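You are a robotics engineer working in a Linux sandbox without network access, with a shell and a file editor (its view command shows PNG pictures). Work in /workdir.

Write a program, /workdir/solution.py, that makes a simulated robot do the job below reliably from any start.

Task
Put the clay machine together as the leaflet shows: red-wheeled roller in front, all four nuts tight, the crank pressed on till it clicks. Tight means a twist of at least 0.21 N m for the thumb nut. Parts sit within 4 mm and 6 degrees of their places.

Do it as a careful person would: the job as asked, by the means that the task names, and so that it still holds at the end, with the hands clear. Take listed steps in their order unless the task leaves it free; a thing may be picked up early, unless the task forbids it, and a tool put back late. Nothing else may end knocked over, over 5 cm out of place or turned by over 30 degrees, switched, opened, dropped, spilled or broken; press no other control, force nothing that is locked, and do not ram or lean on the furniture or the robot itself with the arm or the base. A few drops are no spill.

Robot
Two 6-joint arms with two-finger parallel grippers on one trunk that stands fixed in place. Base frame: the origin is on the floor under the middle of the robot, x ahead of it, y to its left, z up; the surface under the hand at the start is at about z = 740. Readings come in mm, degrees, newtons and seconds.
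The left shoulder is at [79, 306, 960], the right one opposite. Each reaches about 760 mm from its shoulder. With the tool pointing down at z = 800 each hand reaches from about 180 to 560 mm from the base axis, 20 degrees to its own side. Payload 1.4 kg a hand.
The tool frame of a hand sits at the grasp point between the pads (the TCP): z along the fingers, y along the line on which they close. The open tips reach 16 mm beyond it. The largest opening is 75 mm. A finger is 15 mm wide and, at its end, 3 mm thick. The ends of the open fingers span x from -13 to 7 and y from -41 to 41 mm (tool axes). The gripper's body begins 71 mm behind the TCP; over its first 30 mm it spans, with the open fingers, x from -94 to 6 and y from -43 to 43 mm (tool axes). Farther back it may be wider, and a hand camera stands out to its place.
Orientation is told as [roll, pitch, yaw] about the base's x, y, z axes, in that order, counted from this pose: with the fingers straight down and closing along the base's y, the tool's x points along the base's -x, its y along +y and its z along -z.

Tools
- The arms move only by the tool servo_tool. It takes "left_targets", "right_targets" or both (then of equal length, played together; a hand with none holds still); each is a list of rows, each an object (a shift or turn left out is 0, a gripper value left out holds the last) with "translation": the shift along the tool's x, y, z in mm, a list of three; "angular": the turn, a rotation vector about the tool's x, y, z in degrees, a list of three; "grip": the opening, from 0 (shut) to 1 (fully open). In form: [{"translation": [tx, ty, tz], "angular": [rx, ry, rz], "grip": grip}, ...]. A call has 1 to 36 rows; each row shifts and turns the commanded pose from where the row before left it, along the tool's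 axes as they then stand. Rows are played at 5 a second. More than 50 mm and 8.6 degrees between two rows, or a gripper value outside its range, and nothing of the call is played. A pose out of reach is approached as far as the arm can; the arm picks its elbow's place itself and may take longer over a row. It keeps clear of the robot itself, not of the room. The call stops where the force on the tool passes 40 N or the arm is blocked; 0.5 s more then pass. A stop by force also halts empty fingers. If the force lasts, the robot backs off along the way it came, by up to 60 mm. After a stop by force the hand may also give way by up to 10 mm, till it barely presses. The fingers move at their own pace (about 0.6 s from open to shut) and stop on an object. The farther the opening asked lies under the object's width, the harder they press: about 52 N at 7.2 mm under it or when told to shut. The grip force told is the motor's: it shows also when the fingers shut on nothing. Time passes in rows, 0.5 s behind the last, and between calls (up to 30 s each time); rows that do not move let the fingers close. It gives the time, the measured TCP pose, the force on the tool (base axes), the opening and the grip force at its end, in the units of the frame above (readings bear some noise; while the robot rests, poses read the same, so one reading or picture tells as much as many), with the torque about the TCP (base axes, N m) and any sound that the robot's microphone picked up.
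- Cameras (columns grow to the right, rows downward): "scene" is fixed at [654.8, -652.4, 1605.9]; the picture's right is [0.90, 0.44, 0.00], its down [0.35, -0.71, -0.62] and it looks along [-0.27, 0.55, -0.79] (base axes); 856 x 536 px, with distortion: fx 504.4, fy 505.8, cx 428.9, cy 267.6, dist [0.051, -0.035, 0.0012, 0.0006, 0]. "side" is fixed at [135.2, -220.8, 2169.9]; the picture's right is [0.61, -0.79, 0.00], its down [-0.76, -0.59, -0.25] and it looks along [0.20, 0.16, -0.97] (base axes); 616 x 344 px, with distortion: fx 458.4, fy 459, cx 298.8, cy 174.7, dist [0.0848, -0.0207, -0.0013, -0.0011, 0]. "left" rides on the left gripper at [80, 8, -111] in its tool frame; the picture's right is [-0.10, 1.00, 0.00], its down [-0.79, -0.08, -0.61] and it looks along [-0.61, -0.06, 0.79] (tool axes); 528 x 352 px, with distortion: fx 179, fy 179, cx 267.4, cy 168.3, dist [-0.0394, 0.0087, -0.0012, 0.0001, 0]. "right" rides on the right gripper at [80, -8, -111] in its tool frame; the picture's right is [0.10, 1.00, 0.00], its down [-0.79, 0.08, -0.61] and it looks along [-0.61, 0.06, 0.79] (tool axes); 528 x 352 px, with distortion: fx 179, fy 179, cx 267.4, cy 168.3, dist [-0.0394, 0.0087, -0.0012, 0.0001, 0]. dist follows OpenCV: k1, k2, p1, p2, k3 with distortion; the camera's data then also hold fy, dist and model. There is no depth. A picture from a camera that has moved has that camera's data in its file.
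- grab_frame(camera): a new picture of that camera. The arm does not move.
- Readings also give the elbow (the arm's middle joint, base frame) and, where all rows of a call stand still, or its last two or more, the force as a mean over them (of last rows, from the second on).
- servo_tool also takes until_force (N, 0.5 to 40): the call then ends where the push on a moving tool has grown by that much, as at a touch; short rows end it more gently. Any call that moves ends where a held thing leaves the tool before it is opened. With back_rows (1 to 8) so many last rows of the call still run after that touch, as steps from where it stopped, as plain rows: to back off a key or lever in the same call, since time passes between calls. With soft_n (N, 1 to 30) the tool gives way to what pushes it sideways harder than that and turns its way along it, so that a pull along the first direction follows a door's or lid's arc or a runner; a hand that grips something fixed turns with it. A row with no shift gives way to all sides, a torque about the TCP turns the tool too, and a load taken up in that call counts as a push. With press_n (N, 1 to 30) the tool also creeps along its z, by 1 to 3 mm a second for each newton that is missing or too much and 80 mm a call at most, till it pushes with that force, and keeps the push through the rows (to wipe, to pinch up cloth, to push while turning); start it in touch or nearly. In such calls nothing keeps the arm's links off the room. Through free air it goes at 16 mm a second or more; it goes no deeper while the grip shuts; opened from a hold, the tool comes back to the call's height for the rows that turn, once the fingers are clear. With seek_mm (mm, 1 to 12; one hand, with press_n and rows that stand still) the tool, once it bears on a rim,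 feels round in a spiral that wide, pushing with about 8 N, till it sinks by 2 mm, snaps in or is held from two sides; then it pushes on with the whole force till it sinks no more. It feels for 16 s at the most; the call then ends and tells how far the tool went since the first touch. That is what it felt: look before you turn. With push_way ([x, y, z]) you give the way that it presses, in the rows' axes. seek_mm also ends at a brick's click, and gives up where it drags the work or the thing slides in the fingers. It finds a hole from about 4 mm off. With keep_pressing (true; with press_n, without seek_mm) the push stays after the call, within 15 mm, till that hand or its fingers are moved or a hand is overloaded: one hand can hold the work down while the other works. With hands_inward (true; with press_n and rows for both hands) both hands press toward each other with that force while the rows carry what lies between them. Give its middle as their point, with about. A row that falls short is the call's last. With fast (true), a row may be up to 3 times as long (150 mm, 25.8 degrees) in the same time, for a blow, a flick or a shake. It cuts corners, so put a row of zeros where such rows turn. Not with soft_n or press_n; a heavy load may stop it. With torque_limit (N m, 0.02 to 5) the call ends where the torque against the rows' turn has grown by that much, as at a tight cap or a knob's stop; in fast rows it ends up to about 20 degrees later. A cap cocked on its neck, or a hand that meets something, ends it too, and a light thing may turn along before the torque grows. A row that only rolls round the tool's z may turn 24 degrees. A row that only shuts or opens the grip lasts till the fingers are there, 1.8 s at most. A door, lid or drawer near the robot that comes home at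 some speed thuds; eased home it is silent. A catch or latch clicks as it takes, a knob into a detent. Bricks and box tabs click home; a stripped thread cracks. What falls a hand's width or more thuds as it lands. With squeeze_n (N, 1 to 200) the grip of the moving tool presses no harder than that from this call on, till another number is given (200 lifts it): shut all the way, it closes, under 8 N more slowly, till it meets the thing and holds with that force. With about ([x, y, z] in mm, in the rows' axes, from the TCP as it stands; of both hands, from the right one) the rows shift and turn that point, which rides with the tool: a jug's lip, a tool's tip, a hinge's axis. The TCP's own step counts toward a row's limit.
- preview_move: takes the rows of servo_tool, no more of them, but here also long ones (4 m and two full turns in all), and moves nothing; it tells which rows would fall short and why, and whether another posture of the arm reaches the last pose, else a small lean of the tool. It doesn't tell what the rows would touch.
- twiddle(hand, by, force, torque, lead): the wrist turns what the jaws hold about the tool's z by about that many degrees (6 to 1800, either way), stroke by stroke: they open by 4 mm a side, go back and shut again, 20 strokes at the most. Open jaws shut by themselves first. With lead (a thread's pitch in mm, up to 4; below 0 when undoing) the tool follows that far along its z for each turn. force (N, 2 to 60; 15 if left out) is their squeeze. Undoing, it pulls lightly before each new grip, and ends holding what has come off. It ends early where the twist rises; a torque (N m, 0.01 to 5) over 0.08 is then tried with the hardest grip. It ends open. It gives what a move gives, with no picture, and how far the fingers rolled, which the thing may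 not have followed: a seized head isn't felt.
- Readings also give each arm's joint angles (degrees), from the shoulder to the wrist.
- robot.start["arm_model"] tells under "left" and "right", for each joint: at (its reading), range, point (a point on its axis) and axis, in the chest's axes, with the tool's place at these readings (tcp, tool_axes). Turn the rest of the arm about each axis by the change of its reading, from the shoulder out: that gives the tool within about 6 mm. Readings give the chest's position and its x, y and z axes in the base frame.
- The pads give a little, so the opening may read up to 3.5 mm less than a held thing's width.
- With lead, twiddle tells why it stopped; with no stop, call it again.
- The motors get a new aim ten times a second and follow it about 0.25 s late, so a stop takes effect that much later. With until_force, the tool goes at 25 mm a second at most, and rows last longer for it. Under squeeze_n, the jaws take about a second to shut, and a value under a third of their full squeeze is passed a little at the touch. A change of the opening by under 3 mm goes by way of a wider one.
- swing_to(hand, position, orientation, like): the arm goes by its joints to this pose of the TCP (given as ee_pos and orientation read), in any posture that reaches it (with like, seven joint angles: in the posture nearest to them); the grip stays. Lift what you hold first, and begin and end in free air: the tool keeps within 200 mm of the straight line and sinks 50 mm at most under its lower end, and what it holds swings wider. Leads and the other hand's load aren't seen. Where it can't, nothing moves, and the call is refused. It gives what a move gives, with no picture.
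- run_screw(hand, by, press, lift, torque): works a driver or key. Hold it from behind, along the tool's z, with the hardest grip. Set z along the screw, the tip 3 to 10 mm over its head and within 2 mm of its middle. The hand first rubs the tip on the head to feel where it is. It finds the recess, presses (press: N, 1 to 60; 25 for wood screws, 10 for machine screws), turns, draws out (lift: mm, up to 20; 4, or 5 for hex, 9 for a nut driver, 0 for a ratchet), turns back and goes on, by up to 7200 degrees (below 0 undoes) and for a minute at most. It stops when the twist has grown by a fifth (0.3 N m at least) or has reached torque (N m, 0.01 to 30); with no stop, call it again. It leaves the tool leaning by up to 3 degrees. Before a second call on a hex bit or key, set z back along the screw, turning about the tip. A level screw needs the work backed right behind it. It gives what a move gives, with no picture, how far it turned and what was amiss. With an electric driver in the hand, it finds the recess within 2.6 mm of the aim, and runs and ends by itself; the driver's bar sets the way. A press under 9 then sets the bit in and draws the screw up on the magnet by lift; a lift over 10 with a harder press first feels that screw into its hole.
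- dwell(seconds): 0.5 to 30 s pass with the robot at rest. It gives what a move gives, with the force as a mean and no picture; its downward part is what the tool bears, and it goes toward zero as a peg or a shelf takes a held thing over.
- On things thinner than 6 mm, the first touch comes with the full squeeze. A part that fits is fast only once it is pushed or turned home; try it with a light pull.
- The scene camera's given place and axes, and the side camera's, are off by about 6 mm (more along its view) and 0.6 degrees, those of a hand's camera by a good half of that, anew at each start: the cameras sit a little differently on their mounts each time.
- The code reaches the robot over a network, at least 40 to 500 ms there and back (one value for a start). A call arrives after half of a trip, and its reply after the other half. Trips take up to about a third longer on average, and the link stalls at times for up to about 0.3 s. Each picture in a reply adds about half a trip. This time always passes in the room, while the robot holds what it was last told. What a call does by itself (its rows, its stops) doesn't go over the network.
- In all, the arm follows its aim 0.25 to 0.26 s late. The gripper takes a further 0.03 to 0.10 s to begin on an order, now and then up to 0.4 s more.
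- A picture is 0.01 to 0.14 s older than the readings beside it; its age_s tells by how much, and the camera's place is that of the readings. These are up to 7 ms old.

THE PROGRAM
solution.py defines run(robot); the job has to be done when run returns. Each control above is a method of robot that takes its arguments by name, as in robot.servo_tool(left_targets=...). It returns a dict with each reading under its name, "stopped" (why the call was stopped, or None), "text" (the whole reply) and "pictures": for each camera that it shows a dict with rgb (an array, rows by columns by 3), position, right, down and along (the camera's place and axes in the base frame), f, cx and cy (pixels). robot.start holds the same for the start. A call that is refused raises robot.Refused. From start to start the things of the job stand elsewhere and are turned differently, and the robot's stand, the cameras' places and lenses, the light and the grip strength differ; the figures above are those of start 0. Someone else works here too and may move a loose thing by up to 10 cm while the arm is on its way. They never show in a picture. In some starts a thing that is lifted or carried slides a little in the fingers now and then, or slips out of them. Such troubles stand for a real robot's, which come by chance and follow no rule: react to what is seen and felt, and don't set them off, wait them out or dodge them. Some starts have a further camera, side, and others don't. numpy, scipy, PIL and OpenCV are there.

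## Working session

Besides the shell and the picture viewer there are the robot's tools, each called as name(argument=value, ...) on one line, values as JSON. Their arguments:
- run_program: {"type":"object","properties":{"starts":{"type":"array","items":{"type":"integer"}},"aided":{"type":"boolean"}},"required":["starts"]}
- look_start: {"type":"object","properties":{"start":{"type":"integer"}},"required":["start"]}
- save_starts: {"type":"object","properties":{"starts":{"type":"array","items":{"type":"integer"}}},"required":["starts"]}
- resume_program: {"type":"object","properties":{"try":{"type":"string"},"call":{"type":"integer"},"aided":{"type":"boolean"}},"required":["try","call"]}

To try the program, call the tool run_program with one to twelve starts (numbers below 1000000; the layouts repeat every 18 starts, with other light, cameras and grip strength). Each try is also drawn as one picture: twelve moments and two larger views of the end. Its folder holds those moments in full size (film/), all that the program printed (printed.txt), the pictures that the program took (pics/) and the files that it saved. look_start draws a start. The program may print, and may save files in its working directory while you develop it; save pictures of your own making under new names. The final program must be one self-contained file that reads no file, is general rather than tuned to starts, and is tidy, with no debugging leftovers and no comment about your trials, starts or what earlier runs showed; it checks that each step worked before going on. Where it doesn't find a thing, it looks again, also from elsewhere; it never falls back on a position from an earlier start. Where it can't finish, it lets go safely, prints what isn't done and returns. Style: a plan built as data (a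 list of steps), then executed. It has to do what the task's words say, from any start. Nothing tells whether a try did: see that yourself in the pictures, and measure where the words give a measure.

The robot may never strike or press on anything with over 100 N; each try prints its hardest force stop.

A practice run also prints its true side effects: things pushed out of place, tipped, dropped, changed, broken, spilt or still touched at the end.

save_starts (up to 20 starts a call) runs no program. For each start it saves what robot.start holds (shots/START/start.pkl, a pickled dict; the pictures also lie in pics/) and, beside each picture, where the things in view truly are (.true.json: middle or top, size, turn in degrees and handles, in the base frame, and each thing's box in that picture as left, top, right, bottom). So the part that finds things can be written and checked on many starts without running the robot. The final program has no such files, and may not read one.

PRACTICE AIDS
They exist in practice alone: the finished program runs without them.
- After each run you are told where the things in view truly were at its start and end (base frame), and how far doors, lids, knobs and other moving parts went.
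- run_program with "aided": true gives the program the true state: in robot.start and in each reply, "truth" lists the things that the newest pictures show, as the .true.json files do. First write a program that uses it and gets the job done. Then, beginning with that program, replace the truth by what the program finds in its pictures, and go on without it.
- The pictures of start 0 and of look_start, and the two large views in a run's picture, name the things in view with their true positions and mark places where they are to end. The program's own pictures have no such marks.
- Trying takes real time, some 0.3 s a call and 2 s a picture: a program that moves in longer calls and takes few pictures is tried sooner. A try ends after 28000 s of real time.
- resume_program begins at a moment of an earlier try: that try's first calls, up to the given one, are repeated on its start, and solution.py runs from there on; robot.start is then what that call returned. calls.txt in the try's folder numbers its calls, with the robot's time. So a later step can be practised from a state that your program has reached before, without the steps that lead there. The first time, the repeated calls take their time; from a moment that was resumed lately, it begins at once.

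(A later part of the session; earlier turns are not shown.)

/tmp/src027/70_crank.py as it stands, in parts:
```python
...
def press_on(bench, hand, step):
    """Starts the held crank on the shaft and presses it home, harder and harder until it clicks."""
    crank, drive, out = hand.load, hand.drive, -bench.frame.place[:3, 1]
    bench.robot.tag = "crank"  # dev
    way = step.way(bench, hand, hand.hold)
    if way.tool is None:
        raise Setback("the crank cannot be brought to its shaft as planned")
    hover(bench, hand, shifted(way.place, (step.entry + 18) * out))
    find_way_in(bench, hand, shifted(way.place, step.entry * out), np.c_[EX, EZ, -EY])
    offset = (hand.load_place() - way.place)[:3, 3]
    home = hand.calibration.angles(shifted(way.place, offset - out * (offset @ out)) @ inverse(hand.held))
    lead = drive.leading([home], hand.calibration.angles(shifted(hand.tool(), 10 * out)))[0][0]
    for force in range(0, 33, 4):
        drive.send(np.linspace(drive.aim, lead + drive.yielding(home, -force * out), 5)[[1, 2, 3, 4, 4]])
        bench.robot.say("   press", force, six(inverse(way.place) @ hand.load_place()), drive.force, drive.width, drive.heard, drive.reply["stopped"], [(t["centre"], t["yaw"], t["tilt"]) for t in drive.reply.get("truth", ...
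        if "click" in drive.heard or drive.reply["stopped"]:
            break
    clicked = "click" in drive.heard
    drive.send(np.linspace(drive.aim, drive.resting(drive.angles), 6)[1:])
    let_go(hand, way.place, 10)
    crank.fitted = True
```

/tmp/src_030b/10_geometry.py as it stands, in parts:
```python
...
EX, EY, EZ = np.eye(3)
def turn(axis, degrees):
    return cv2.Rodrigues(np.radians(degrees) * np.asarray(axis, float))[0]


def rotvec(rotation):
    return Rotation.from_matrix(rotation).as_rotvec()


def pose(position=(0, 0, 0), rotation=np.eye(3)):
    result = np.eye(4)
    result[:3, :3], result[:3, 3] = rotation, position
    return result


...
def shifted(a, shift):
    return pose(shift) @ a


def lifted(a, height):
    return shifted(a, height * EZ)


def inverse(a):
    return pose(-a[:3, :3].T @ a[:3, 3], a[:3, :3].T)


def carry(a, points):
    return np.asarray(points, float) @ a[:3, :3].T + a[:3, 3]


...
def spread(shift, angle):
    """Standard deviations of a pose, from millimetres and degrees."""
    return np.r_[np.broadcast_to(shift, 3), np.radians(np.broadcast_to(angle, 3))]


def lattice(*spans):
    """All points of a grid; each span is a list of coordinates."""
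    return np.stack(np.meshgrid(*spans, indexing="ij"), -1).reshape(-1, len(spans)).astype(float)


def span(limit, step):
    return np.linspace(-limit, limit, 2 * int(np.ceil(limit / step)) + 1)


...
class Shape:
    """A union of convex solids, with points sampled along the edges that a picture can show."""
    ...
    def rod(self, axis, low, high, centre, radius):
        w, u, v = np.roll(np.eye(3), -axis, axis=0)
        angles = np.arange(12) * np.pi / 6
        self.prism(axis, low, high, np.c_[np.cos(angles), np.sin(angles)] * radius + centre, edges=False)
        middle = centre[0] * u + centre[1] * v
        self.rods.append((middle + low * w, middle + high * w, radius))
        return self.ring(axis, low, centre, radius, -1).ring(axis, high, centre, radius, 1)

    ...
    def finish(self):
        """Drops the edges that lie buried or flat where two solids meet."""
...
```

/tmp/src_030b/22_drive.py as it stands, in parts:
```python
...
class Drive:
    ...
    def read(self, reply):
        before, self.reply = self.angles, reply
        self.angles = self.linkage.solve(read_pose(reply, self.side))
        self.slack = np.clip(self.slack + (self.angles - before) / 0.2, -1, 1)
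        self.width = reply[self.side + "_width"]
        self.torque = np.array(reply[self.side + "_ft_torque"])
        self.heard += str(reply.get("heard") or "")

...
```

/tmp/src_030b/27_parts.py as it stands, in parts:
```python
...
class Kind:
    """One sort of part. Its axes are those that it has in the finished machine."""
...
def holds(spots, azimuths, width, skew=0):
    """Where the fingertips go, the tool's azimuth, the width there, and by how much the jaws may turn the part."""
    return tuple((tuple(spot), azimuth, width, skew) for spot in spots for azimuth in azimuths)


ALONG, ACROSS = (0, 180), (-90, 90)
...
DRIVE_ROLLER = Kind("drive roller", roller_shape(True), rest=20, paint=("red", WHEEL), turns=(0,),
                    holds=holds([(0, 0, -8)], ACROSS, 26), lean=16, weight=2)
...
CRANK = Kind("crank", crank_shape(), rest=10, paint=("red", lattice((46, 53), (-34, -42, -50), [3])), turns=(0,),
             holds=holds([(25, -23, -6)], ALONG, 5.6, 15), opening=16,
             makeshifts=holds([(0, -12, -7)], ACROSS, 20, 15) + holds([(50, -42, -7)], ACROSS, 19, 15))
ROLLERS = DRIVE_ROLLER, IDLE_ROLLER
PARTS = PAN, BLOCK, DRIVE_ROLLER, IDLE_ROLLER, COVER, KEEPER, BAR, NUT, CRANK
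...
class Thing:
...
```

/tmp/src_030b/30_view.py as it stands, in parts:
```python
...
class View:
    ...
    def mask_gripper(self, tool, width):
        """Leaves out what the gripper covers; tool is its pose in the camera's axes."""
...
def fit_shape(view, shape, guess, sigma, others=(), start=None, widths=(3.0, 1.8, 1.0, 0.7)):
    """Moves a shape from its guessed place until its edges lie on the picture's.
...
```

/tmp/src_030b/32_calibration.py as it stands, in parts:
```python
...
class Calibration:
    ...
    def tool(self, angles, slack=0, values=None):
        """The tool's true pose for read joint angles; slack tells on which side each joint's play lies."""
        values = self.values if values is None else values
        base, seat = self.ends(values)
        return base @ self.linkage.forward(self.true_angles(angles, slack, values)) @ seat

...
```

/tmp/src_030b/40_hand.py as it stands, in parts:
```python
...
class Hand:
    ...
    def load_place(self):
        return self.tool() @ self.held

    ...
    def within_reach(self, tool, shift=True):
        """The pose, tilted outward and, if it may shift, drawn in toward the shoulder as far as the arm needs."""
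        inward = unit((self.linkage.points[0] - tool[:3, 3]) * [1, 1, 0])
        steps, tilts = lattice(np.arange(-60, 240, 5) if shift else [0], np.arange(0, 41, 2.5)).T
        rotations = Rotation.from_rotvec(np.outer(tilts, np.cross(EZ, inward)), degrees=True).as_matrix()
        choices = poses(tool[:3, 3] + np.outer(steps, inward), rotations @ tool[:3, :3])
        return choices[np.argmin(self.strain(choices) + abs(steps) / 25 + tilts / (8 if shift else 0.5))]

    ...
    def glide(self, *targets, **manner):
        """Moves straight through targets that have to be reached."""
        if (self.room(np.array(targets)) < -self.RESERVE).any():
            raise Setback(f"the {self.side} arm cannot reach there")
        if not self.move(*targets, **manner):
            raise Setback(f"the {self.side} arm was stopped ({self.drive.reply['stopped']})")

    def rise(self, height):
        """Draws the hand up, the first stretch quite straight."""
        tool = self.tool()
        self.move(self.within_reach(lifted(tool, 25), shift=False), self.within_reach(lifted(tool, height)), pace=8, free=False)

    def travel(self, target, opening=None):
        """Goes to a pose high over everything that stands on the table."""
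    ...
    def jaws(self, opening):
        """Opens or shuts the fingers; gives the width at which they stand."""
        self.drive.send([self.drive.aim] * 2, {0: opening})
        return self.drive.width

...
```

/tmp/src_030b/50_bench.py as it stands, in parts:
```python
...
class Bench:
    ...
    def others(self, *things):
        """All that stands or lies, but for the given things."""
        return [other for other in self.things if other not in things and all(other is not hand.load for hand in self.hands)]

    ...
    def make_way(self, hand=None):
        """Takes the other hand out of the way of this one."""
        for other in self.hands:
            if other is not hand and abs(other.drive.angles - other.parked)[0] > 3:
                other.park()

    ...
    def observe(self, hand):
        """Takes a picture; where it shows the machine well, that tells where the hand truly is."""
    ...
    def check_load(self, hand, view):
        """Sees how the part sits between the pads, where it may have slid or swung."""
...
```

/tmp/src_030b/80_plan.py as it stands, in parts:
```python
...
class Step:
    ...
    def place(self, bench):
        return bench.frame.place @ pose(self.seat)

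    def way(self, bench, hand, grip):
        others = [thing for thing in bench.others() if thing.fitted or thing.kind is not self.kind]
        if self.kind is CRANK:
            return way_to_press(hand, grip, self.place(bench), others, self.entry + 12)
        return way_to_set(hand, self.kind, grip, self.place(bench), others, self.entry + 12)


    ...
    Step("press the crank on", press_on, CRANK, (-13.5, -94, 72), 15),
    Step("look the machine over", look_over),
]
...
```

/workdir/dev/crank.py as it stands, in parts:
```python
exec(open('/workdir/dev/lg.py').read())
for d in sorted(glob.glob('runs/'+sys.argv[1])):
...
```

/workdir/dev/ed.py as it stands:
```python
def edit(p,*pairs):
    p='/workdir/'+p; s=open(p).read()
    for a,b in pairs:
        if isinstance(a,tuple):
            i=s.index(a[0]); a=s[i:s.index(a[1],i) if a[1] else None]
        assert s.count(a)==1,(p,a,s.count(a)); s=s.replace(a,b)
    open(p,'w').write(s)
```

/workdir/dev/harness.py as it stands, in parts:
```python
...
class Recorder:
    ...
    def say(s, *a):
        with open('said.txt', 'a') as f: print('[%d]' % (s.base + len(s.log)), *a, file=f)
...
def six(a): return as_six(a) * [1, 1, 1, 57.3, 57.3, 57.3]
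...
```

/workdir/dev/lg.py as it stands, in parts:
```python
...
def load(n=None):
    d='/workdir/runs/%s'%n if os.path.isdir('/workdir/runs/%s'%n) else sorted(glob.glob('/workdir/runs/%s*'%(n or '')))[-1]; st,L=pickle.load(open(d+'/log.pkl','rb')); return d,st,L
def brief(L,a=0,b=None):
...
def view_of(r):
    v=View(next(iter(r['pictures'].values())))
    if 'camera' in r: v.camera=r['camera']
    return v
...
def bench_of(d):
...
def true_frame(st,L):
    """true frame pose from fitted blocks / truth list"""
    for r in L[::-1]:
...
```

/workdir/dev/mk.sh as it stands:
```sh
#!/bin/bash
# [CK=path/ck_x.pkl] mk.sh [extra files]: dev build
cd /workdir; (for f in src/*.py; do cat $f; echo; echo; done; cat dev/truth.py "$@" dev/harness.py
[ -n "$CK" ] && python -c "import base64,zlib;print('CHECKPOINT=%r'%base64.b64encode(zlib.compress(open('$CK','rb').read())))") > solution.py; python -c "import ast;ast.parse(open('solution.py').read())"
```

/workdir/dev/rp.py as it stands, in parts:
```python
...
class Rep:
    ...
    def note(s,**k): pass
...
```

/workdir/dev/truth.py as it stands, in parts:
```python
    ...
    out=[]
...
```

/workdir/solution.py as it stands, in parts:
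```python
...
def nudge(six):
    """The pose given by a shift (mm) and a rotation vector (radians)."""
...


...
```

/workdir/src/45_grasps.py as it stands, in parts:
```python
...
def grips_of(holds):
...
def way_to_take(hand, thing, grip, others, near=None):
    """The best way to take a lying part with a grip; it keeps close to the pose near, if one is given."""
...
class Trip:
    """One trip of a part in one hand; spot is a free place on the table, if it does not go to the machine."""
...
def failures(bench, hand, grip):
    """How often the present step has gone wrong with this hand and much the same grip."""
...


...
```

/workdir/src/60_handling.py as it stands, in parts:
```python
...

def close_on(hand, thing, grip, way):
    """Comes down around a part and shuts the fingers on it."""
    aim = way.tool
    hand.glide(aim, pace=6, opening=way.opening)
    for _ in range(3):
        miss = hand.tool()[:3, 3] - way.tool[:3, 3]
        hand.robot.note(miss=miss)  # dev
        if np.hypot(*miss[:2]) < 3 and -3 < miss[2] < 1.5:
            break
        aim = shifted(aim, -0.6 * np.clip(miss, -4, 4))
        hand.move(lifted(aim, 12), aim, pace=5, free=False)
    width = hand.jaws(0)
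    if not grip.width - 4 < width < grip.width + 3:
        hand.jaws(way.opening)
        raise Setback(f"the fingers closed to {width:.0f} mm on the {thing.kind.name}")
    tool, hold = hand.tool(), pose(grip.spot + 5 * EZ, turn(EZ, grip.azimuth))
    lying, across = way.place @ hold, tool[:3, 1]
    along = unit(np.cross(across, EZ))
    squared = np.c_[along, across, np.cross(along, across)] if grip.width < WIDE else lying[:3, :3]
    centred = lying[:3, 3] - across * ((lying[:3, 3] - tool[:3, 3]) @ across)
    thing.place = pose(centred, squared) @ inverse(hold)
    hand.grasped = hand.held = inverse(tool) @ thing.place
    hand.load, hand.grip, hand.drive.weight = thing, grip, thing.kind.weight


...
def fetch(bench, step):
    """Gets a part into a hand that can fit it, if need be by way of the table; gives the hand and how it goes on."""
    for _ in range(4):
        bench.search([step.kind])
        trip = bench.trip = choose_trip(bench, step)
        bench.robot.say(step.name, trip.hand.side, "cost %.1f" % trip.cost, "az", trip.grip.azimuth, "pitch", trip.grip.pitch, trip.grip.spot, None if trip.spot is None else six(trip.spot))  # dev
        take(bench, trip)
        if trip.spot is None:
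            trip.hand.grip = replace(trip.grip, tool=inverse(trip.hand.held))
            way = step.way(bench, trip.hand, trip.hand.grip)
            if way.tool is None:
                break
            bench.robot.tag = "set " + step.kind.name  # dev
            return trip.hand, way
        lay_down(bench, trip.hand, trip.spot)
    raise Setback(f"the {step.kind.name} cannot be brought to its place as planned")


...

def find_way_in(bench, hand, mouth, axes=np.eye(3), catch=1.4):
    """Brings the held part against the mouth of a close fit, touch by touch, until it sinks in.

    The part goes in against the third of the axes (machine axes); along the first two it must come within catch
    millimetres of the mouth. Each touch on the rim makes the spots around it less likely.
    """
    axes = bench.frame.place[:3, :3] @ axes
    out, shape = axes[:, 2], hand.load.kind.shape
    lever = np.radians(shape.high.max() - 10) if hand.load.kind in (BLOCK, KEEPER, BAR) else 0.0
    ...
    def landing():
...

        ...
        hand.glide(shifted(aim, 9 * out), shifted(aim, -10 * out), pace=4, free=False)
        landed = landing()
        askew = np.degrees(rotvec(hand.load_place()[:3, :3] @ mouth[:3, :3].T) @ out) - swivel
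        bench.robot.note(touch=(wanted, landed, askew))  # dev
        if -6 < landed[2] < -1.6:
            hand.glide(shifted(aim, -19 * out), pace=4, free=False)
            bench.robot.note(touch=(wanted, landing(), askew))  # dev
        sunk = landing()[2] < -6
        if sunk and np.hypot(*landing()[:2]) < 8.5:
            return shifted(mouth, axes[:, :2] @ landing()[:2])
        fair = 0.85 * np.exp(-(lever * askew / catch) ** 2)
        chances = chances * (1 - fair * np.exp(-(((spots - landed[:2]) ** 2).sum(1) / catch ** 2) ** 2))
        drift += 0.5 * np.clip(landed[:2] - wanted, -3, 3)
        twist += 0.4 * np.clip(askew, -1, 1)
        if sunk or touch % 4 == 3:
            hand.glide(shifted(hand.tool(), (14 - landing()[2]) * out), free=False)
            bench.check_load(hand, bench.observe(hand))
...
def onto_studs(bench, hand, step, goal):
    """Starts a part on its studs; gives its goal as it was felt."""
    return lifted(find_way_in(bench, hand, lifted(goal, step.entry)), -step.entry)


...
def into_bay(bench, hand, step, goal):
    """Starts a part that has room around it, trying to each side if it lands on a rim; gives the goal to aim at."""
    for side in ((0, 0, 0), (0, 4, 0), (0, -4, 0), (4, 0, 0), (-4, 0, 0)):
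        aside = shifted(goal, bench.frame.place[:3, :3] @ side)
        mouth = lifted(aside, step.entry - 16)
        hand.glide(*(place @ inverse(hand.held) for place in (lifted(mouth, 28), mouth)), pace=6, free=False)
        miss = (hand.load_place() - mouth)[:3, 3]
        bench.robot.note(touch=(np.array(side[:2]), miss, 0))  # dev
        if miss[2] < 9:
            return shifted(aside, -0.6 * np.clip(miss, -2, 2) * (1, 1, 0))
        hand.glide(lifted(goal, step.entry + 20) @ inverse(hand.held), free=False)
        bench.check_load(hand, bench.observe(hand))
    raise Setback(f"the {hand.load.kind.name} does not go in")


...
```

```bash
cd /workdir; cat > /tmp/e2.py <<'E'
exec(open('/workdir/dev/ed.py').read())
edit('src/60_handling.py',
 (("def find_way_in(","    sight = "),'''def find_way_in(bench, hand, mouth, axes=np.eye(3), size=np.zeros(2), catch=1.4):
    """Brings the held part against the mouth of a close fit, touch by touch, until it sinks in.

    The part goes in against the third of the axes (machine axes); along the first two, where it has the half
    lengths size, it must come within catch millimetres of the mouth. Each touch on the rim makes the spots around
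    it less likely.
    """
    axes = bench.frame.place[:3, :3] @ axes
    out, lever, bounds = axes[:, 2], np.radians(max(size.max() - 10, 0)), np.where(size > 40, 9, 5.5)
    spots = lattice(*(span(bound, 0.4) for bound in bounds))
'''),
 ("if sunk and np.hypot(*landing()[:2]) < 8.5:","if sunk and np.linalg.norm(landing()[:2] / bounds) < 1:"),
 ("    return lifted(find_way_in(bench, hand, lifted(goal, step.entry)), -step.entry)","    return lifted(find_way_in(bench, hand, lifted(goal, step.entry), size=step.kind.shape.high[:2]), -step.entry)"),
 (("    for side in ((0, 0, 0), (0, 4, 0)","    raise Setback"),'''    drift = np.zeros(3)
    for side in ((0, 0, 0), (0, 0, 0), (0, 4, 0), (0, -4, 0), (4, 0, 0), (-4, 0, 0), (0, 0, 0)):
        aim = shifted(goal, bench.frame.place[:3, :3] @ side - drift)
        mouth = lifted(aim, step.entry - 16)
        hand.glide(*(place @ inverse(hand.held) for place in (lifted(mouth, 28), mouth)), pace=6, free=False)
        miss = (hand.load_place() - mouth)[:3, 3] - drift
        bench.robot.note(touch=(np.array(side[:2]), miss, 0))  # dev
        if miss[2] < 9:
            return shifted(aim, -0.6 * np.clip(miss, -2, 2) * (1, 1, 0))
        drift += 0.7 * np.clip(miss, -5, 5) * (1, 1, 0)
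        hand.glide(lifted(goal, step.entry + 20) @ inverse(hand.held), free=False)
        bench.check_load(hand, bench.observe(hand))
'''))
edit('src/27_parts.py',
 ("ROLLERS = DRIVE_ROLLER","""HANDLE = Kind("crank's handle", Shape().rod(1, -16, 16, (0, 0), 9.5).finish(), turns=(0,), opening=22,
              paint=("red", lattice([0], (-8, 0, 8), [9.5])), holds=holds([(0, -4, -7)], ACROSS, 19))
ROLLERS = DRIVE_ROLLER"""))
open('/workdir/src/70_crank.py','a').write('''

def crank_angle(bench, hand, crank):
    """Degrees by which the crank is seen to hang off the vertical; None if it is not seen."""
    view = bench.observe(hand)
    guess, screens = inverse(view.camera) @ crank.place, bench.screens(hand, view, crank)
    fit = max((fit_shape(view, CRANK.shape, guess @ pose(rotation=turn(EY, angle)), spread([0.7, 2, 0.7], [0.5, 4, 0.5]), screens)
               for angle in span(12, 4)), key=lambda fit: fit.support)
    bench.robot.say("   hang", "%.2f" % fit.score, fit.count, six(inverse(guess) @ fit.place))  # dev
    return np.degrees(rotvec((inverse(guess) @ fit.place)[:3, :3])[1]) if fit.score > 0.38 else None


def hang_crank(bench, step):
    """Friction may stop the crank short of hanging straight down; then the fingers close in on its handle."""
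    crank, handle = next(thing for thing in bench.things if thing.kind is CRANK), Thing(HANDLE, step.place(bench))
    ways = {(hand, grip): way_to_take(hand, handle, grip, bench.others(crank))
            for hand, grip in product(bench.hands, grips_of(HANDLE.holds))}
    hand, grip = min(ways, key=lambda choice: ways[choice].cost + ((choice[1].pitch - 20) / 30) ** 2 + failures(bench, *choice))
    way, bench.trip = ways[hand, grip], Trip(0, hand, handle, grip)
    bench.robot.tag = "hang"  # dev
    bench.robot.say(step.name, hand.side, way.cost, grip.azimuth, grip.pitch)  # dev
    if way.tool is None:
        return print("The crank's handle is out of reach; it hangs as it has swung.")
    bench.make_way(hand)
    hand.travel(hand.within_reach(lifted(way.tool, 60)), opening=way.opening)
    for _ in range(3):
        angle = crank_angle(bench, hand, crank)
        if angle is not None and abs(angle) < 2.5:
            break
        come_down(hand, way)
        hand.jaws(grip.width)
        hand.jaws(way.opening)
        hand.rise(60)
''')
edit('src/60_handling.py',
 ('''def close_on(hand, thing, grip, way):
    """Comes down around a part and shuts the fingers on it."""
''','''def come_down(hand, way):
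    """Brings the open fingers down around a part, again and again until they stand right."""
'''),
 ('''    width = hand.jaws(0)
    if not grip.width - 4 < width''','''

def close_on(hand, thing, grip, way):
    """Comes down around a part and shuts the fingers on it."""
    come_down(hand, way)
    width = hand.jaws(0)
    if not grip.width - 4 < width'''))
edit('src/80_plan.py',
 ('''    Step("look the machine over"''','''    Step("let the crank hang straight down", hang_crank, HANDLE, (-13.5, -136, 22)),
    Step("look the machine over"'''))
E
python /tmp/e2.py; cat dev/mock.py; cat dev/env.py | head -30
```

```text
# dry run of the whole plan on an ideal robot without pictures: python dev/mock.py layout...
exec(open('/workdir/dev/p4.py').read().split("if __name__")[0])
class Fake:
    class Refused(Exception): pass
    def __init__(s,st): s.start=st; s.state=dict(st); s.T={k:read_pose(st,k) for k in('left','right')}; s.rows=0; s.calls=0; s.b=None; s.worst=(99,)
    def reply(s,side,**kw):
        T=s.T[side]; s.calls+=1; s.state.update({side+'_ee_pos':T[:3,3].tolist(),side+'_orientation':Rotation.from_matrix(T[:3,:3]*[-1,1,-1]).as_euler('xyz',degrees=True).tolist(),'stopped':None,'heard':None,side+'_ft_torque':[0,0,.1]}); s.state.update(kw); return dict(s.state)
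    def servo_tool(s,left_targets=None,right_targets=None,torque_limit=None):
        side='left' if left_targets else 'right'; rows=left_targets or right_targets; assert len(rows)<=36; b=s.b; h=next(h for h in b.hands if h.side==side)
        if torque_limit and b.trip.thing.place[2,3]<TABLE+111.6: return s.reply(side,stopped='torque',**{side+'_ft_torque':[0,0,-.4]})
        for r in rows:
            s.T[side]=s.T[side]@nudge(np.r_[r['translation'],np.radians(r['angular'])]); s.rows+=1
            if 'grip' in r: s.state[side+'_width']=r['grip']*75 or (b.trip or h).grip.width
            if CHECK:
                T=h.calibration.tool(h.linkage.solve(s.T[side]),h.drive.slack); P=carry(T,gripper_points(round(s.state[side+'_width'])))
                for o in b.others(b.trip.thing if b.trip else None):
                    g=o.gap(P[P[:,2]>T[2,3]+25])
                    if h.load is not None and not b.robot.tag.startswith('set'): g=min(g,o.gap(carry(T@h.held,h.load.kind.shape.points[::4])))
                    if g<0 and o.kind is not ROLLER_REST: HITS[b.robot.tag,o.kind.name]=min(round(g),HITS.get((b.robot.tag,o.kind.name),0))
        return s.reply(side,heard='snap' if b.robot.tag=='set crank' and len(rows)==5 else None)
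    def swing_to(s,hand,position,orientation,like): s.T[hand]=read_pose({hand+'_ee_pos':position,hand+'_orientation':orientation},hand); return s.reply(hand)
class V0: camera=np.eye(4)
Bench.look_afresh=lambda s:None; Bench.observe=lambda s,h:V0; Bench.locate=lambda *a:True; Bench.check_load=lambda *a:True
Bench.measure=lambda s,h,v,t,p=():Fit(t.place,score=.7,count=100); Bench.overview=lambda s:{}
CHECK=True
os.chdir('/workdir')
for n in map(int,sys.argv[1:]):
    b=stub(n,np.random.default_rng(int(os.environ['S'])+n) if os.environ.get('S') else None); f=Fake(pickle.load(open('shots/%d/start.pkl'%n,'rb'))); b.robot.robot=f; b.robot.Refused=f.Refused; f.b=b; HITS={}; b.trip=None; t0=time.time()
    b.robot.say=(lambda *a:(print(*a),a[0]=='SETBACK' and traceback.print_exc(-3))) if os.environ.get('V') else lambda *a:None; b.robot.checkpoint=lambda *a:None
    for h in b.hands: h.robot=b.robot; h.parked=np.array([-45,-12,107,69,90,0.]); h.drive.lag*=0; h.drive.leading=(lambda d:lambda path,start:([a for a in path],np.zeros(6)))(h.drive); h.drive.resting=lambda a:a
    _B=Bench; Bench=lambda robot:b; PLAN[0].action=lambda *a:None
    _run(b.robot); Bench=_B
    print(n,'calls',f.calls,'rows',f.rows,'t%.0f'%(time.time()-t0),HITS,flush=True)
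import sys,glob,pickle,json,os,time
sys.path.insert(0,'/workdir/dev')
for _f in sorted(glob.glob('/workdir/src/*.py')): exec(compile(open(_f).read(),_f,'exec'))
from show import pics,sheet
from zoom import zoom
np.set_printoptions(precision=2,suppress=True,linewidth=200)
def overlay(v,items,box=None,k=3,gain=1.2,size=None):
    pts=[];cols=[(255,0,255),(255,255,0),(0,255,0),(0,255,255),(255,80,0)]
    for i,(s,T) in enumerate(items):
        P,_=v.visible_edges(s,T,[o for j,o in enumerate(items) if j!=i]); 
        if len(P): pts.append((v.project(carry(T,P)),cols[i%5]))
    if box is None:
        A=np.vstack([p for p,_ in pts]) if pts else np.array([[264,100.]]); c=(A.min(0)+A.max(0))/2; w,h=size or (np.ptp(A,axis=0)+30).astype(int)
        x0=int(np.clip(c[0]-w/2,0,v.size[0]-w));y0=int(np.clip(c[1]-h/2,0,v.size[1]-h)); box=(x0,y0,x0+w,y0+h)
    return zoom(v.rgb,box,k,pts,grid=False,gain=gain)
def bundle(build,p,free,views,places,sig,widths=(2,1.5,1,1,.7,.7),verbose=True):
    p=dict(p); places=list(places); n=len(free); G=list(places)
    for w in widths:
        s=build(p); alt=[]
        for k in free:
            a=build({**p,k:p[k]+1e-6}); a.points=np.array([x[0] for x in a.samples])[s.kept]; a.tangents=s.tangents; alt.append(a)
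        data=[]
        for v,T in zip(views,places):
            eye=inverse(T)[:3,3]; P,D=s.contours(eye); keep=v.shows(carry(T,P))&~s.hides(eye,P)
            J,o,st=match_edges(v,P[keep],D[keep],T,np.ceil(2*w+1))
            Js=np.stack([((a.contours(eye)[0]-P)[keep]*J[:,:3]).sum(1)*1e6 for a in alt],1); data.append((Js,J,o,st))
        x=np.zeros(n+6*len(views))
        for it in range(6):
            H=np.diag(np.r_[np.ones(n)*.05,np.tile(1/sig**2,len(views))]); b=-H@np.r_[np.zeros(n),np.concatenate([as_six(inverse(g)@T) for g,T in zip(G,places)])]; sc=[]
            for i,(Js,J,o,st) in enumerate(data):
```

```bash
cd /workdir; python - <<'E'
exec(open('/workdir/dev/ed.py').read())
edit('src/70_crank.py',("way_to_take(hand, handle, grip, bench.others(crank))","way_to_take(hand, handle, grip, bench.others())"),("hand.jaws(grip.width)","hand.jaws(grip.width + 1)"))
E
cat > /tmp/h.py <<'E'
exec(open('/workdir/dev/lg.py').read())
for run in sorted(glob.glob('runs/030_*'))+['runs/029_start120']:
    st,L=pickle.load(open(run+'/log.pkl','rb')); F=true_frame(st,L); b=bench_of(run)
    crank=next(t for t in b.things if t.kind is CRANK); handle=Thing(HANDLE,b.frame.place@pose((-13.5,-136,22)))
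    ways={(h,g):way_to_take(h,handle,g,b.others()) for h,g in product(b.hands,grips_of(HANDLE.holds))}
    h,g=min(ways,key=lambda c:ways[c].cost+((c[1].pitch-20)/30)**2); w=ways[h,g]
    for r in L[::-1]:
        c=[t for t in r.get('truth',[]) if t['name']=='crank']; ro=[t for t in r.get('truth',[]) if t['name']=='drive roller']
        if c and ro: break
    dx=(carry(inverse(F),c[0]['centre'])-carry(inverse(F),ro[0]['centre']))[0]
    print(run[-3:],h.side,'cost %.1f'%w.cost,g.azimuth,g.pitch,'roll %.0f'%np.degrees(np.arcsin(w.tool[2,1])),'true angle %.1f'%(-np.degrees(dx/25)),end=' : ')
    last=max(r['n'] for r in L if 'touch' in r)
    for r in L:
        if r['n']>last and 'camera' in r and r['tag']!='strip':
            view=view_of(r); hand=next(x for x in b.hands if x.side==r['args']['camera']); view.mask_gripper(hand.mount,45)
            guess,screens=inverse(view.camera)@crank.place,b.screens(hand,view,crank)
            fit=max((fit_shape(view,CRANK.shape,guess@pose(rotation=turn(EY,a)),spread([0.7,2,0.7],[0.5,4,0.5]),screens) for a in span(12,4)),key=lambda f:f.support)
            print('(%.2f/%d %.1f)'%(fit.score,fit.count,six(inverse(guess)@fit.place)[4]),end=' ')
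    print()
E
python /tmp/h.py
```

```text
200 right cost 1.5 90 30.0 roll 0 true angle -0.5 : (0.00/0 -12.0) (0.43/62 -1.4) 
201 left cost 1.6 -90 7.5 roll 0 true angle -0.0 : (0.63/20 1.2) 
203 right cost 1.5 90 30.0 roll 0 true angle 2.3 : (0.70/13 3.0) 
204 right cost 1.5 90 30.0 roll 0 true angle -2.8 : (0.00/0 -12.0) (0.61/29 3.1) 
205 right cost 1.5 90 30.0 roll 0 true angle 1.8 : (0.00/0 -12.0) (0.56/30 0.8) 
206 right cost 1.5 90 30.0 roll 0 true angle -0.0 : (0.00/0 -12.0) (0.00/0 -12.0) (0.00/0 -12.0) (0.53/101 -0.3) 
207 right cost 1.5 90 30.0 roll 0 true angle 6.4 : (0.00/0 -12.0) (0.00/0 -12.0) (0.00/0 -12.0) (0.55/101 2.8) 
208 right cost 1.5 90 30.0 roll 0 true angle 2.3 : (0.58/13 4.6) 
210 right cost 1.5 90 30.0 roll 0 true angle 4.6 : (0.35/15 3.9) (0.00/0 -12.0) 
213 right cost 1.5 90 30.0 roll 0 true angle 4.1 : (0.63/17 3.9) 
214 right cost 1.5 90 30.0 roll 0 true angle -0.5 : (0.00/0 -12.0) (0.46/52 5.6) 
215 right cost 1.5 90 30.0 roll 0 true angle 4.6 : (0.67/14 2.6) (0.00/0 -12.0) (0.00/0 -12.0) (0.51/37 4.0) 
120 right cost 1.5 90 30.0 roll 0 true angle 6.4 : (0.43/15 3.0) (0.00/0 -12.0) 
```

```bash
cd /workdir; sed -i 's/    for _ in range(3):\n        angle/XX/' src/70_crank.py; python - <<'E'
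exec(open('/workdir/dev/ed.py').read())
edit('src/70_crank.py',("    for _ in range(3):\n        angle","    for _ in range(2):\n        angle"))
E
cat > dev/final.py <<'E'
# builds the tidy program: python dev/final.py [OUT]
import ast,glob,re,sys,collections
parts=[''.join(l for l in open(f) if not l.rstrip().endswith('# dev')).strip('\n') for f in sorted(glob.glob('/workdir/src/*.py'))]
text='\n\n\n'.join(parts)+'\n'
tree=ast.parse(text)
used=collections.Counter(re.findall(r'[A-Za-z_]\w*',text))
names=set()
for n in ast.walk(tree):
    if isinstance(n,(ast.FunctionDef,ast.ClassDef)): names.add(n.name)
    if isinstance(n,ast.alias): names.add(n.asname or n.name)
    if isinstance(n,ast.Name) and isinstance(n.ctx,ast.Store): names.add(n.id)
    if isinstance(n,ast.Attribute) and isinstance(n.ctx,ast.Store): names.add(n.attr)
print('once only:',[n for n in names if used[n]<2])
for fn in ast.walk(tree):
    if isinstance(fn,ast.FunctionDef):
        st={n.id for n in ast.walk(fn) if isinstance(n,ast.Name) and isinstance(n.ctx,ast.Store)}|{a.arg for a in fn.args.args}
        ld={n.id for n in ast.walk(fn) if isinstance(n,ast.Name) and isinstance(n.ctx,ast.Load)}
        if st-ld-{'_','self','step','bench'}: print('unused in',fn.name,st-ld-{'_'})
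print('dev words:',re.findall(r'.*\b(?:note|say|tag|checkpoint|six\(|truth|pickle|open\()\b.*',re.sub(r'as_six|def nudge.*|six\[','',text)))
print(len(text.splitlines()),'lines; longest',max(map(len,text.splitlines())),'; over 125:',sum(len(l)>125 for l in text.splitlines()))
open(sys.argv[1] if len(sys.argv)>1 else '/workdir/solution.py','w').write(text)
E
python dev/final.py /tmp/final.py; (timeout 500 python dev/mock.py 3 9 > /tmp/m1.txt 2>&1 &) ; timeout 500 python dev/mock.py 11 0; sleep 5; cat /tmp/m1.txt
```

```text
once only: ['run', '__post_init__']
unused in crowded {'hand'}
dev words: []
2227 lines; longest 130 ; over 125: 14
Traceback (most recent call last):
  File "/workdir/dev/mock.py", line 32, in <module>
    _run(b.robot); Bench=_B
    ~~~~^^^^^^^^^
  File "/workdir/src/80_plan.py", line 100, in run
    carry_out(bench, step)
    ~~~~~~~~~^^^^^^^^^^^^^
  File "/workdir/src/80_plan.py", line 77, in carry_out
    return step.action(bench, step)
           ~~~~~~~~~~~^^^^^^^^^^^^^
  File "/workdir/src/70_crank.py", line 73, in hang_crank
    angle = crank_angle(bench, hand, crank)
  File "/workdir/src/70_crank.py", line 53, in crank_angle
    fit = max((fit_shape(view, CRANK.shape, guess @ pose(rotation=turn(EY, angle)), spread([0.7, 2, 0.7], [0.5, 4, 0.5]), screens)
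  File "/workdir/src/70_crank.py", line 53, in <genexpr>
    fit = max((fit_shape(view, CRANK.shape, guess @ pose(rotation=turn(EY, angle)), spread([0.7, 2, 0.7], [0.5, 4, 0.5]), screens)
               ~~~~~~~~~^^^^^^^^^^^^^^^^^^^^^^^^^^^^^^^^^^^^^^^^^^^^^^^^^^^^^^^^^^^^^^^^^^^^^^^^^^^^^^^^^^^^^^^^^^^^^^^^^^^^^^^^^^
  File "/workdir/src/30_view.py", line 157, in fit_shape
    points, tangents = view.visible_edges(shape, place, others)
                       ^^^^^^^^^^^^^^^^^^
AttributeError: type object 'V0' has no attribute 'visible_edges'Traceback (most recent call last):
  File "/workdir/dev/mock.py", line 32, in <module>
    _run(b.robot); Bench=_B
    ~~~~^^^^^^^^^
  File "/workdir/src/80_plan.py", line 100, in run
    carry_out(bench, step)
    ~~~~~~~~~^^^^^^^^^^^^^
  File "/workdir/src/80_plan.py", line 77, in carry_out
    return step.action(bench, step)
           ~~~~~~~~~~~^^^^^^^^^^^^^
  File "/workdir/src/70_crank.py", line 73, in hang_crank
    angle = crank_angle(bench, hand, crank)
  File "/workdir/src/70_crank.py", line 53, in crank_angle
    fit = max((fit_shape(view, CRANK.shape, guess @ pose(rotation=turn(EY, angle)), spread([0.7, 2, 0.7], [0.5, 4, 0.5]), screens)
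               for angle in span(12, 4)), key=lambda fit: fit.support)
  File "/workdir/src/70_crank.py", line 53, in <genexpr>
    fit = max((fit_shape(view, CRANK.shape, guess @ pose(rotation=turn(EY, angle)), spread([0.7, 2, 0.7], [0.5, 4, 0.5]), screens)
               ~~~~~~~~~^^^^^^^^^^^^^^^^^^^^^^^^^^^^^^^^^^^^^^^^^^^^^^^^^^^^^^^^^^^^^^^^^^^^^^^^^^^^^^^^^^^^^^^^^^^^^^^^^^^^^^^^^^
  File "/workdir/src/30_view.py", line 157, in fit_shape
    points, tangents = view.visible_edges(shape, place, others)
                       ^^^^^^^^^^^^^^^^^^
AttributeError: type object 'V0' has no attribute 'visible_edges'
```

```bash
cd /workdir; sed -i 's/^CHECK=True/CHECK=True; crank_angle=lambda *a:5/' dev/mock.py; (timeout 550 python dev/mock.py 3 9 5 > /tmp/m1.txt 2>&1 &) ; timeout 550 python dev/mock.py 11 0 6; sleep 15; cat /tmp/m1.txt
```

```text
The clay machine is put together.
11 calls 598 rows 6243 t135 {}
The clay machine is put together.
0 calls 709 rows 6908 t149 {}
The clay machine is put together.
6 calls 613 rows 6444 t111 {}
The clay machine is put together.
3 calls 545 rows 5764 t74 {}
The clay machine is put together.
9 calls 654 rows 6608 t157 {}
The clay machine is put together.
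5 calls 682 rows 6846 t134 {}
```

```bash
cd /workdir; dev/mk.sh; rm -rf /tmp/src_031; cp -r src /tmp/src_031; df -h /workdir | tail -1; du -sh runs
```

```text
/dev/vda        252G  6.0G   76G   8% /
4.5G	runs
```

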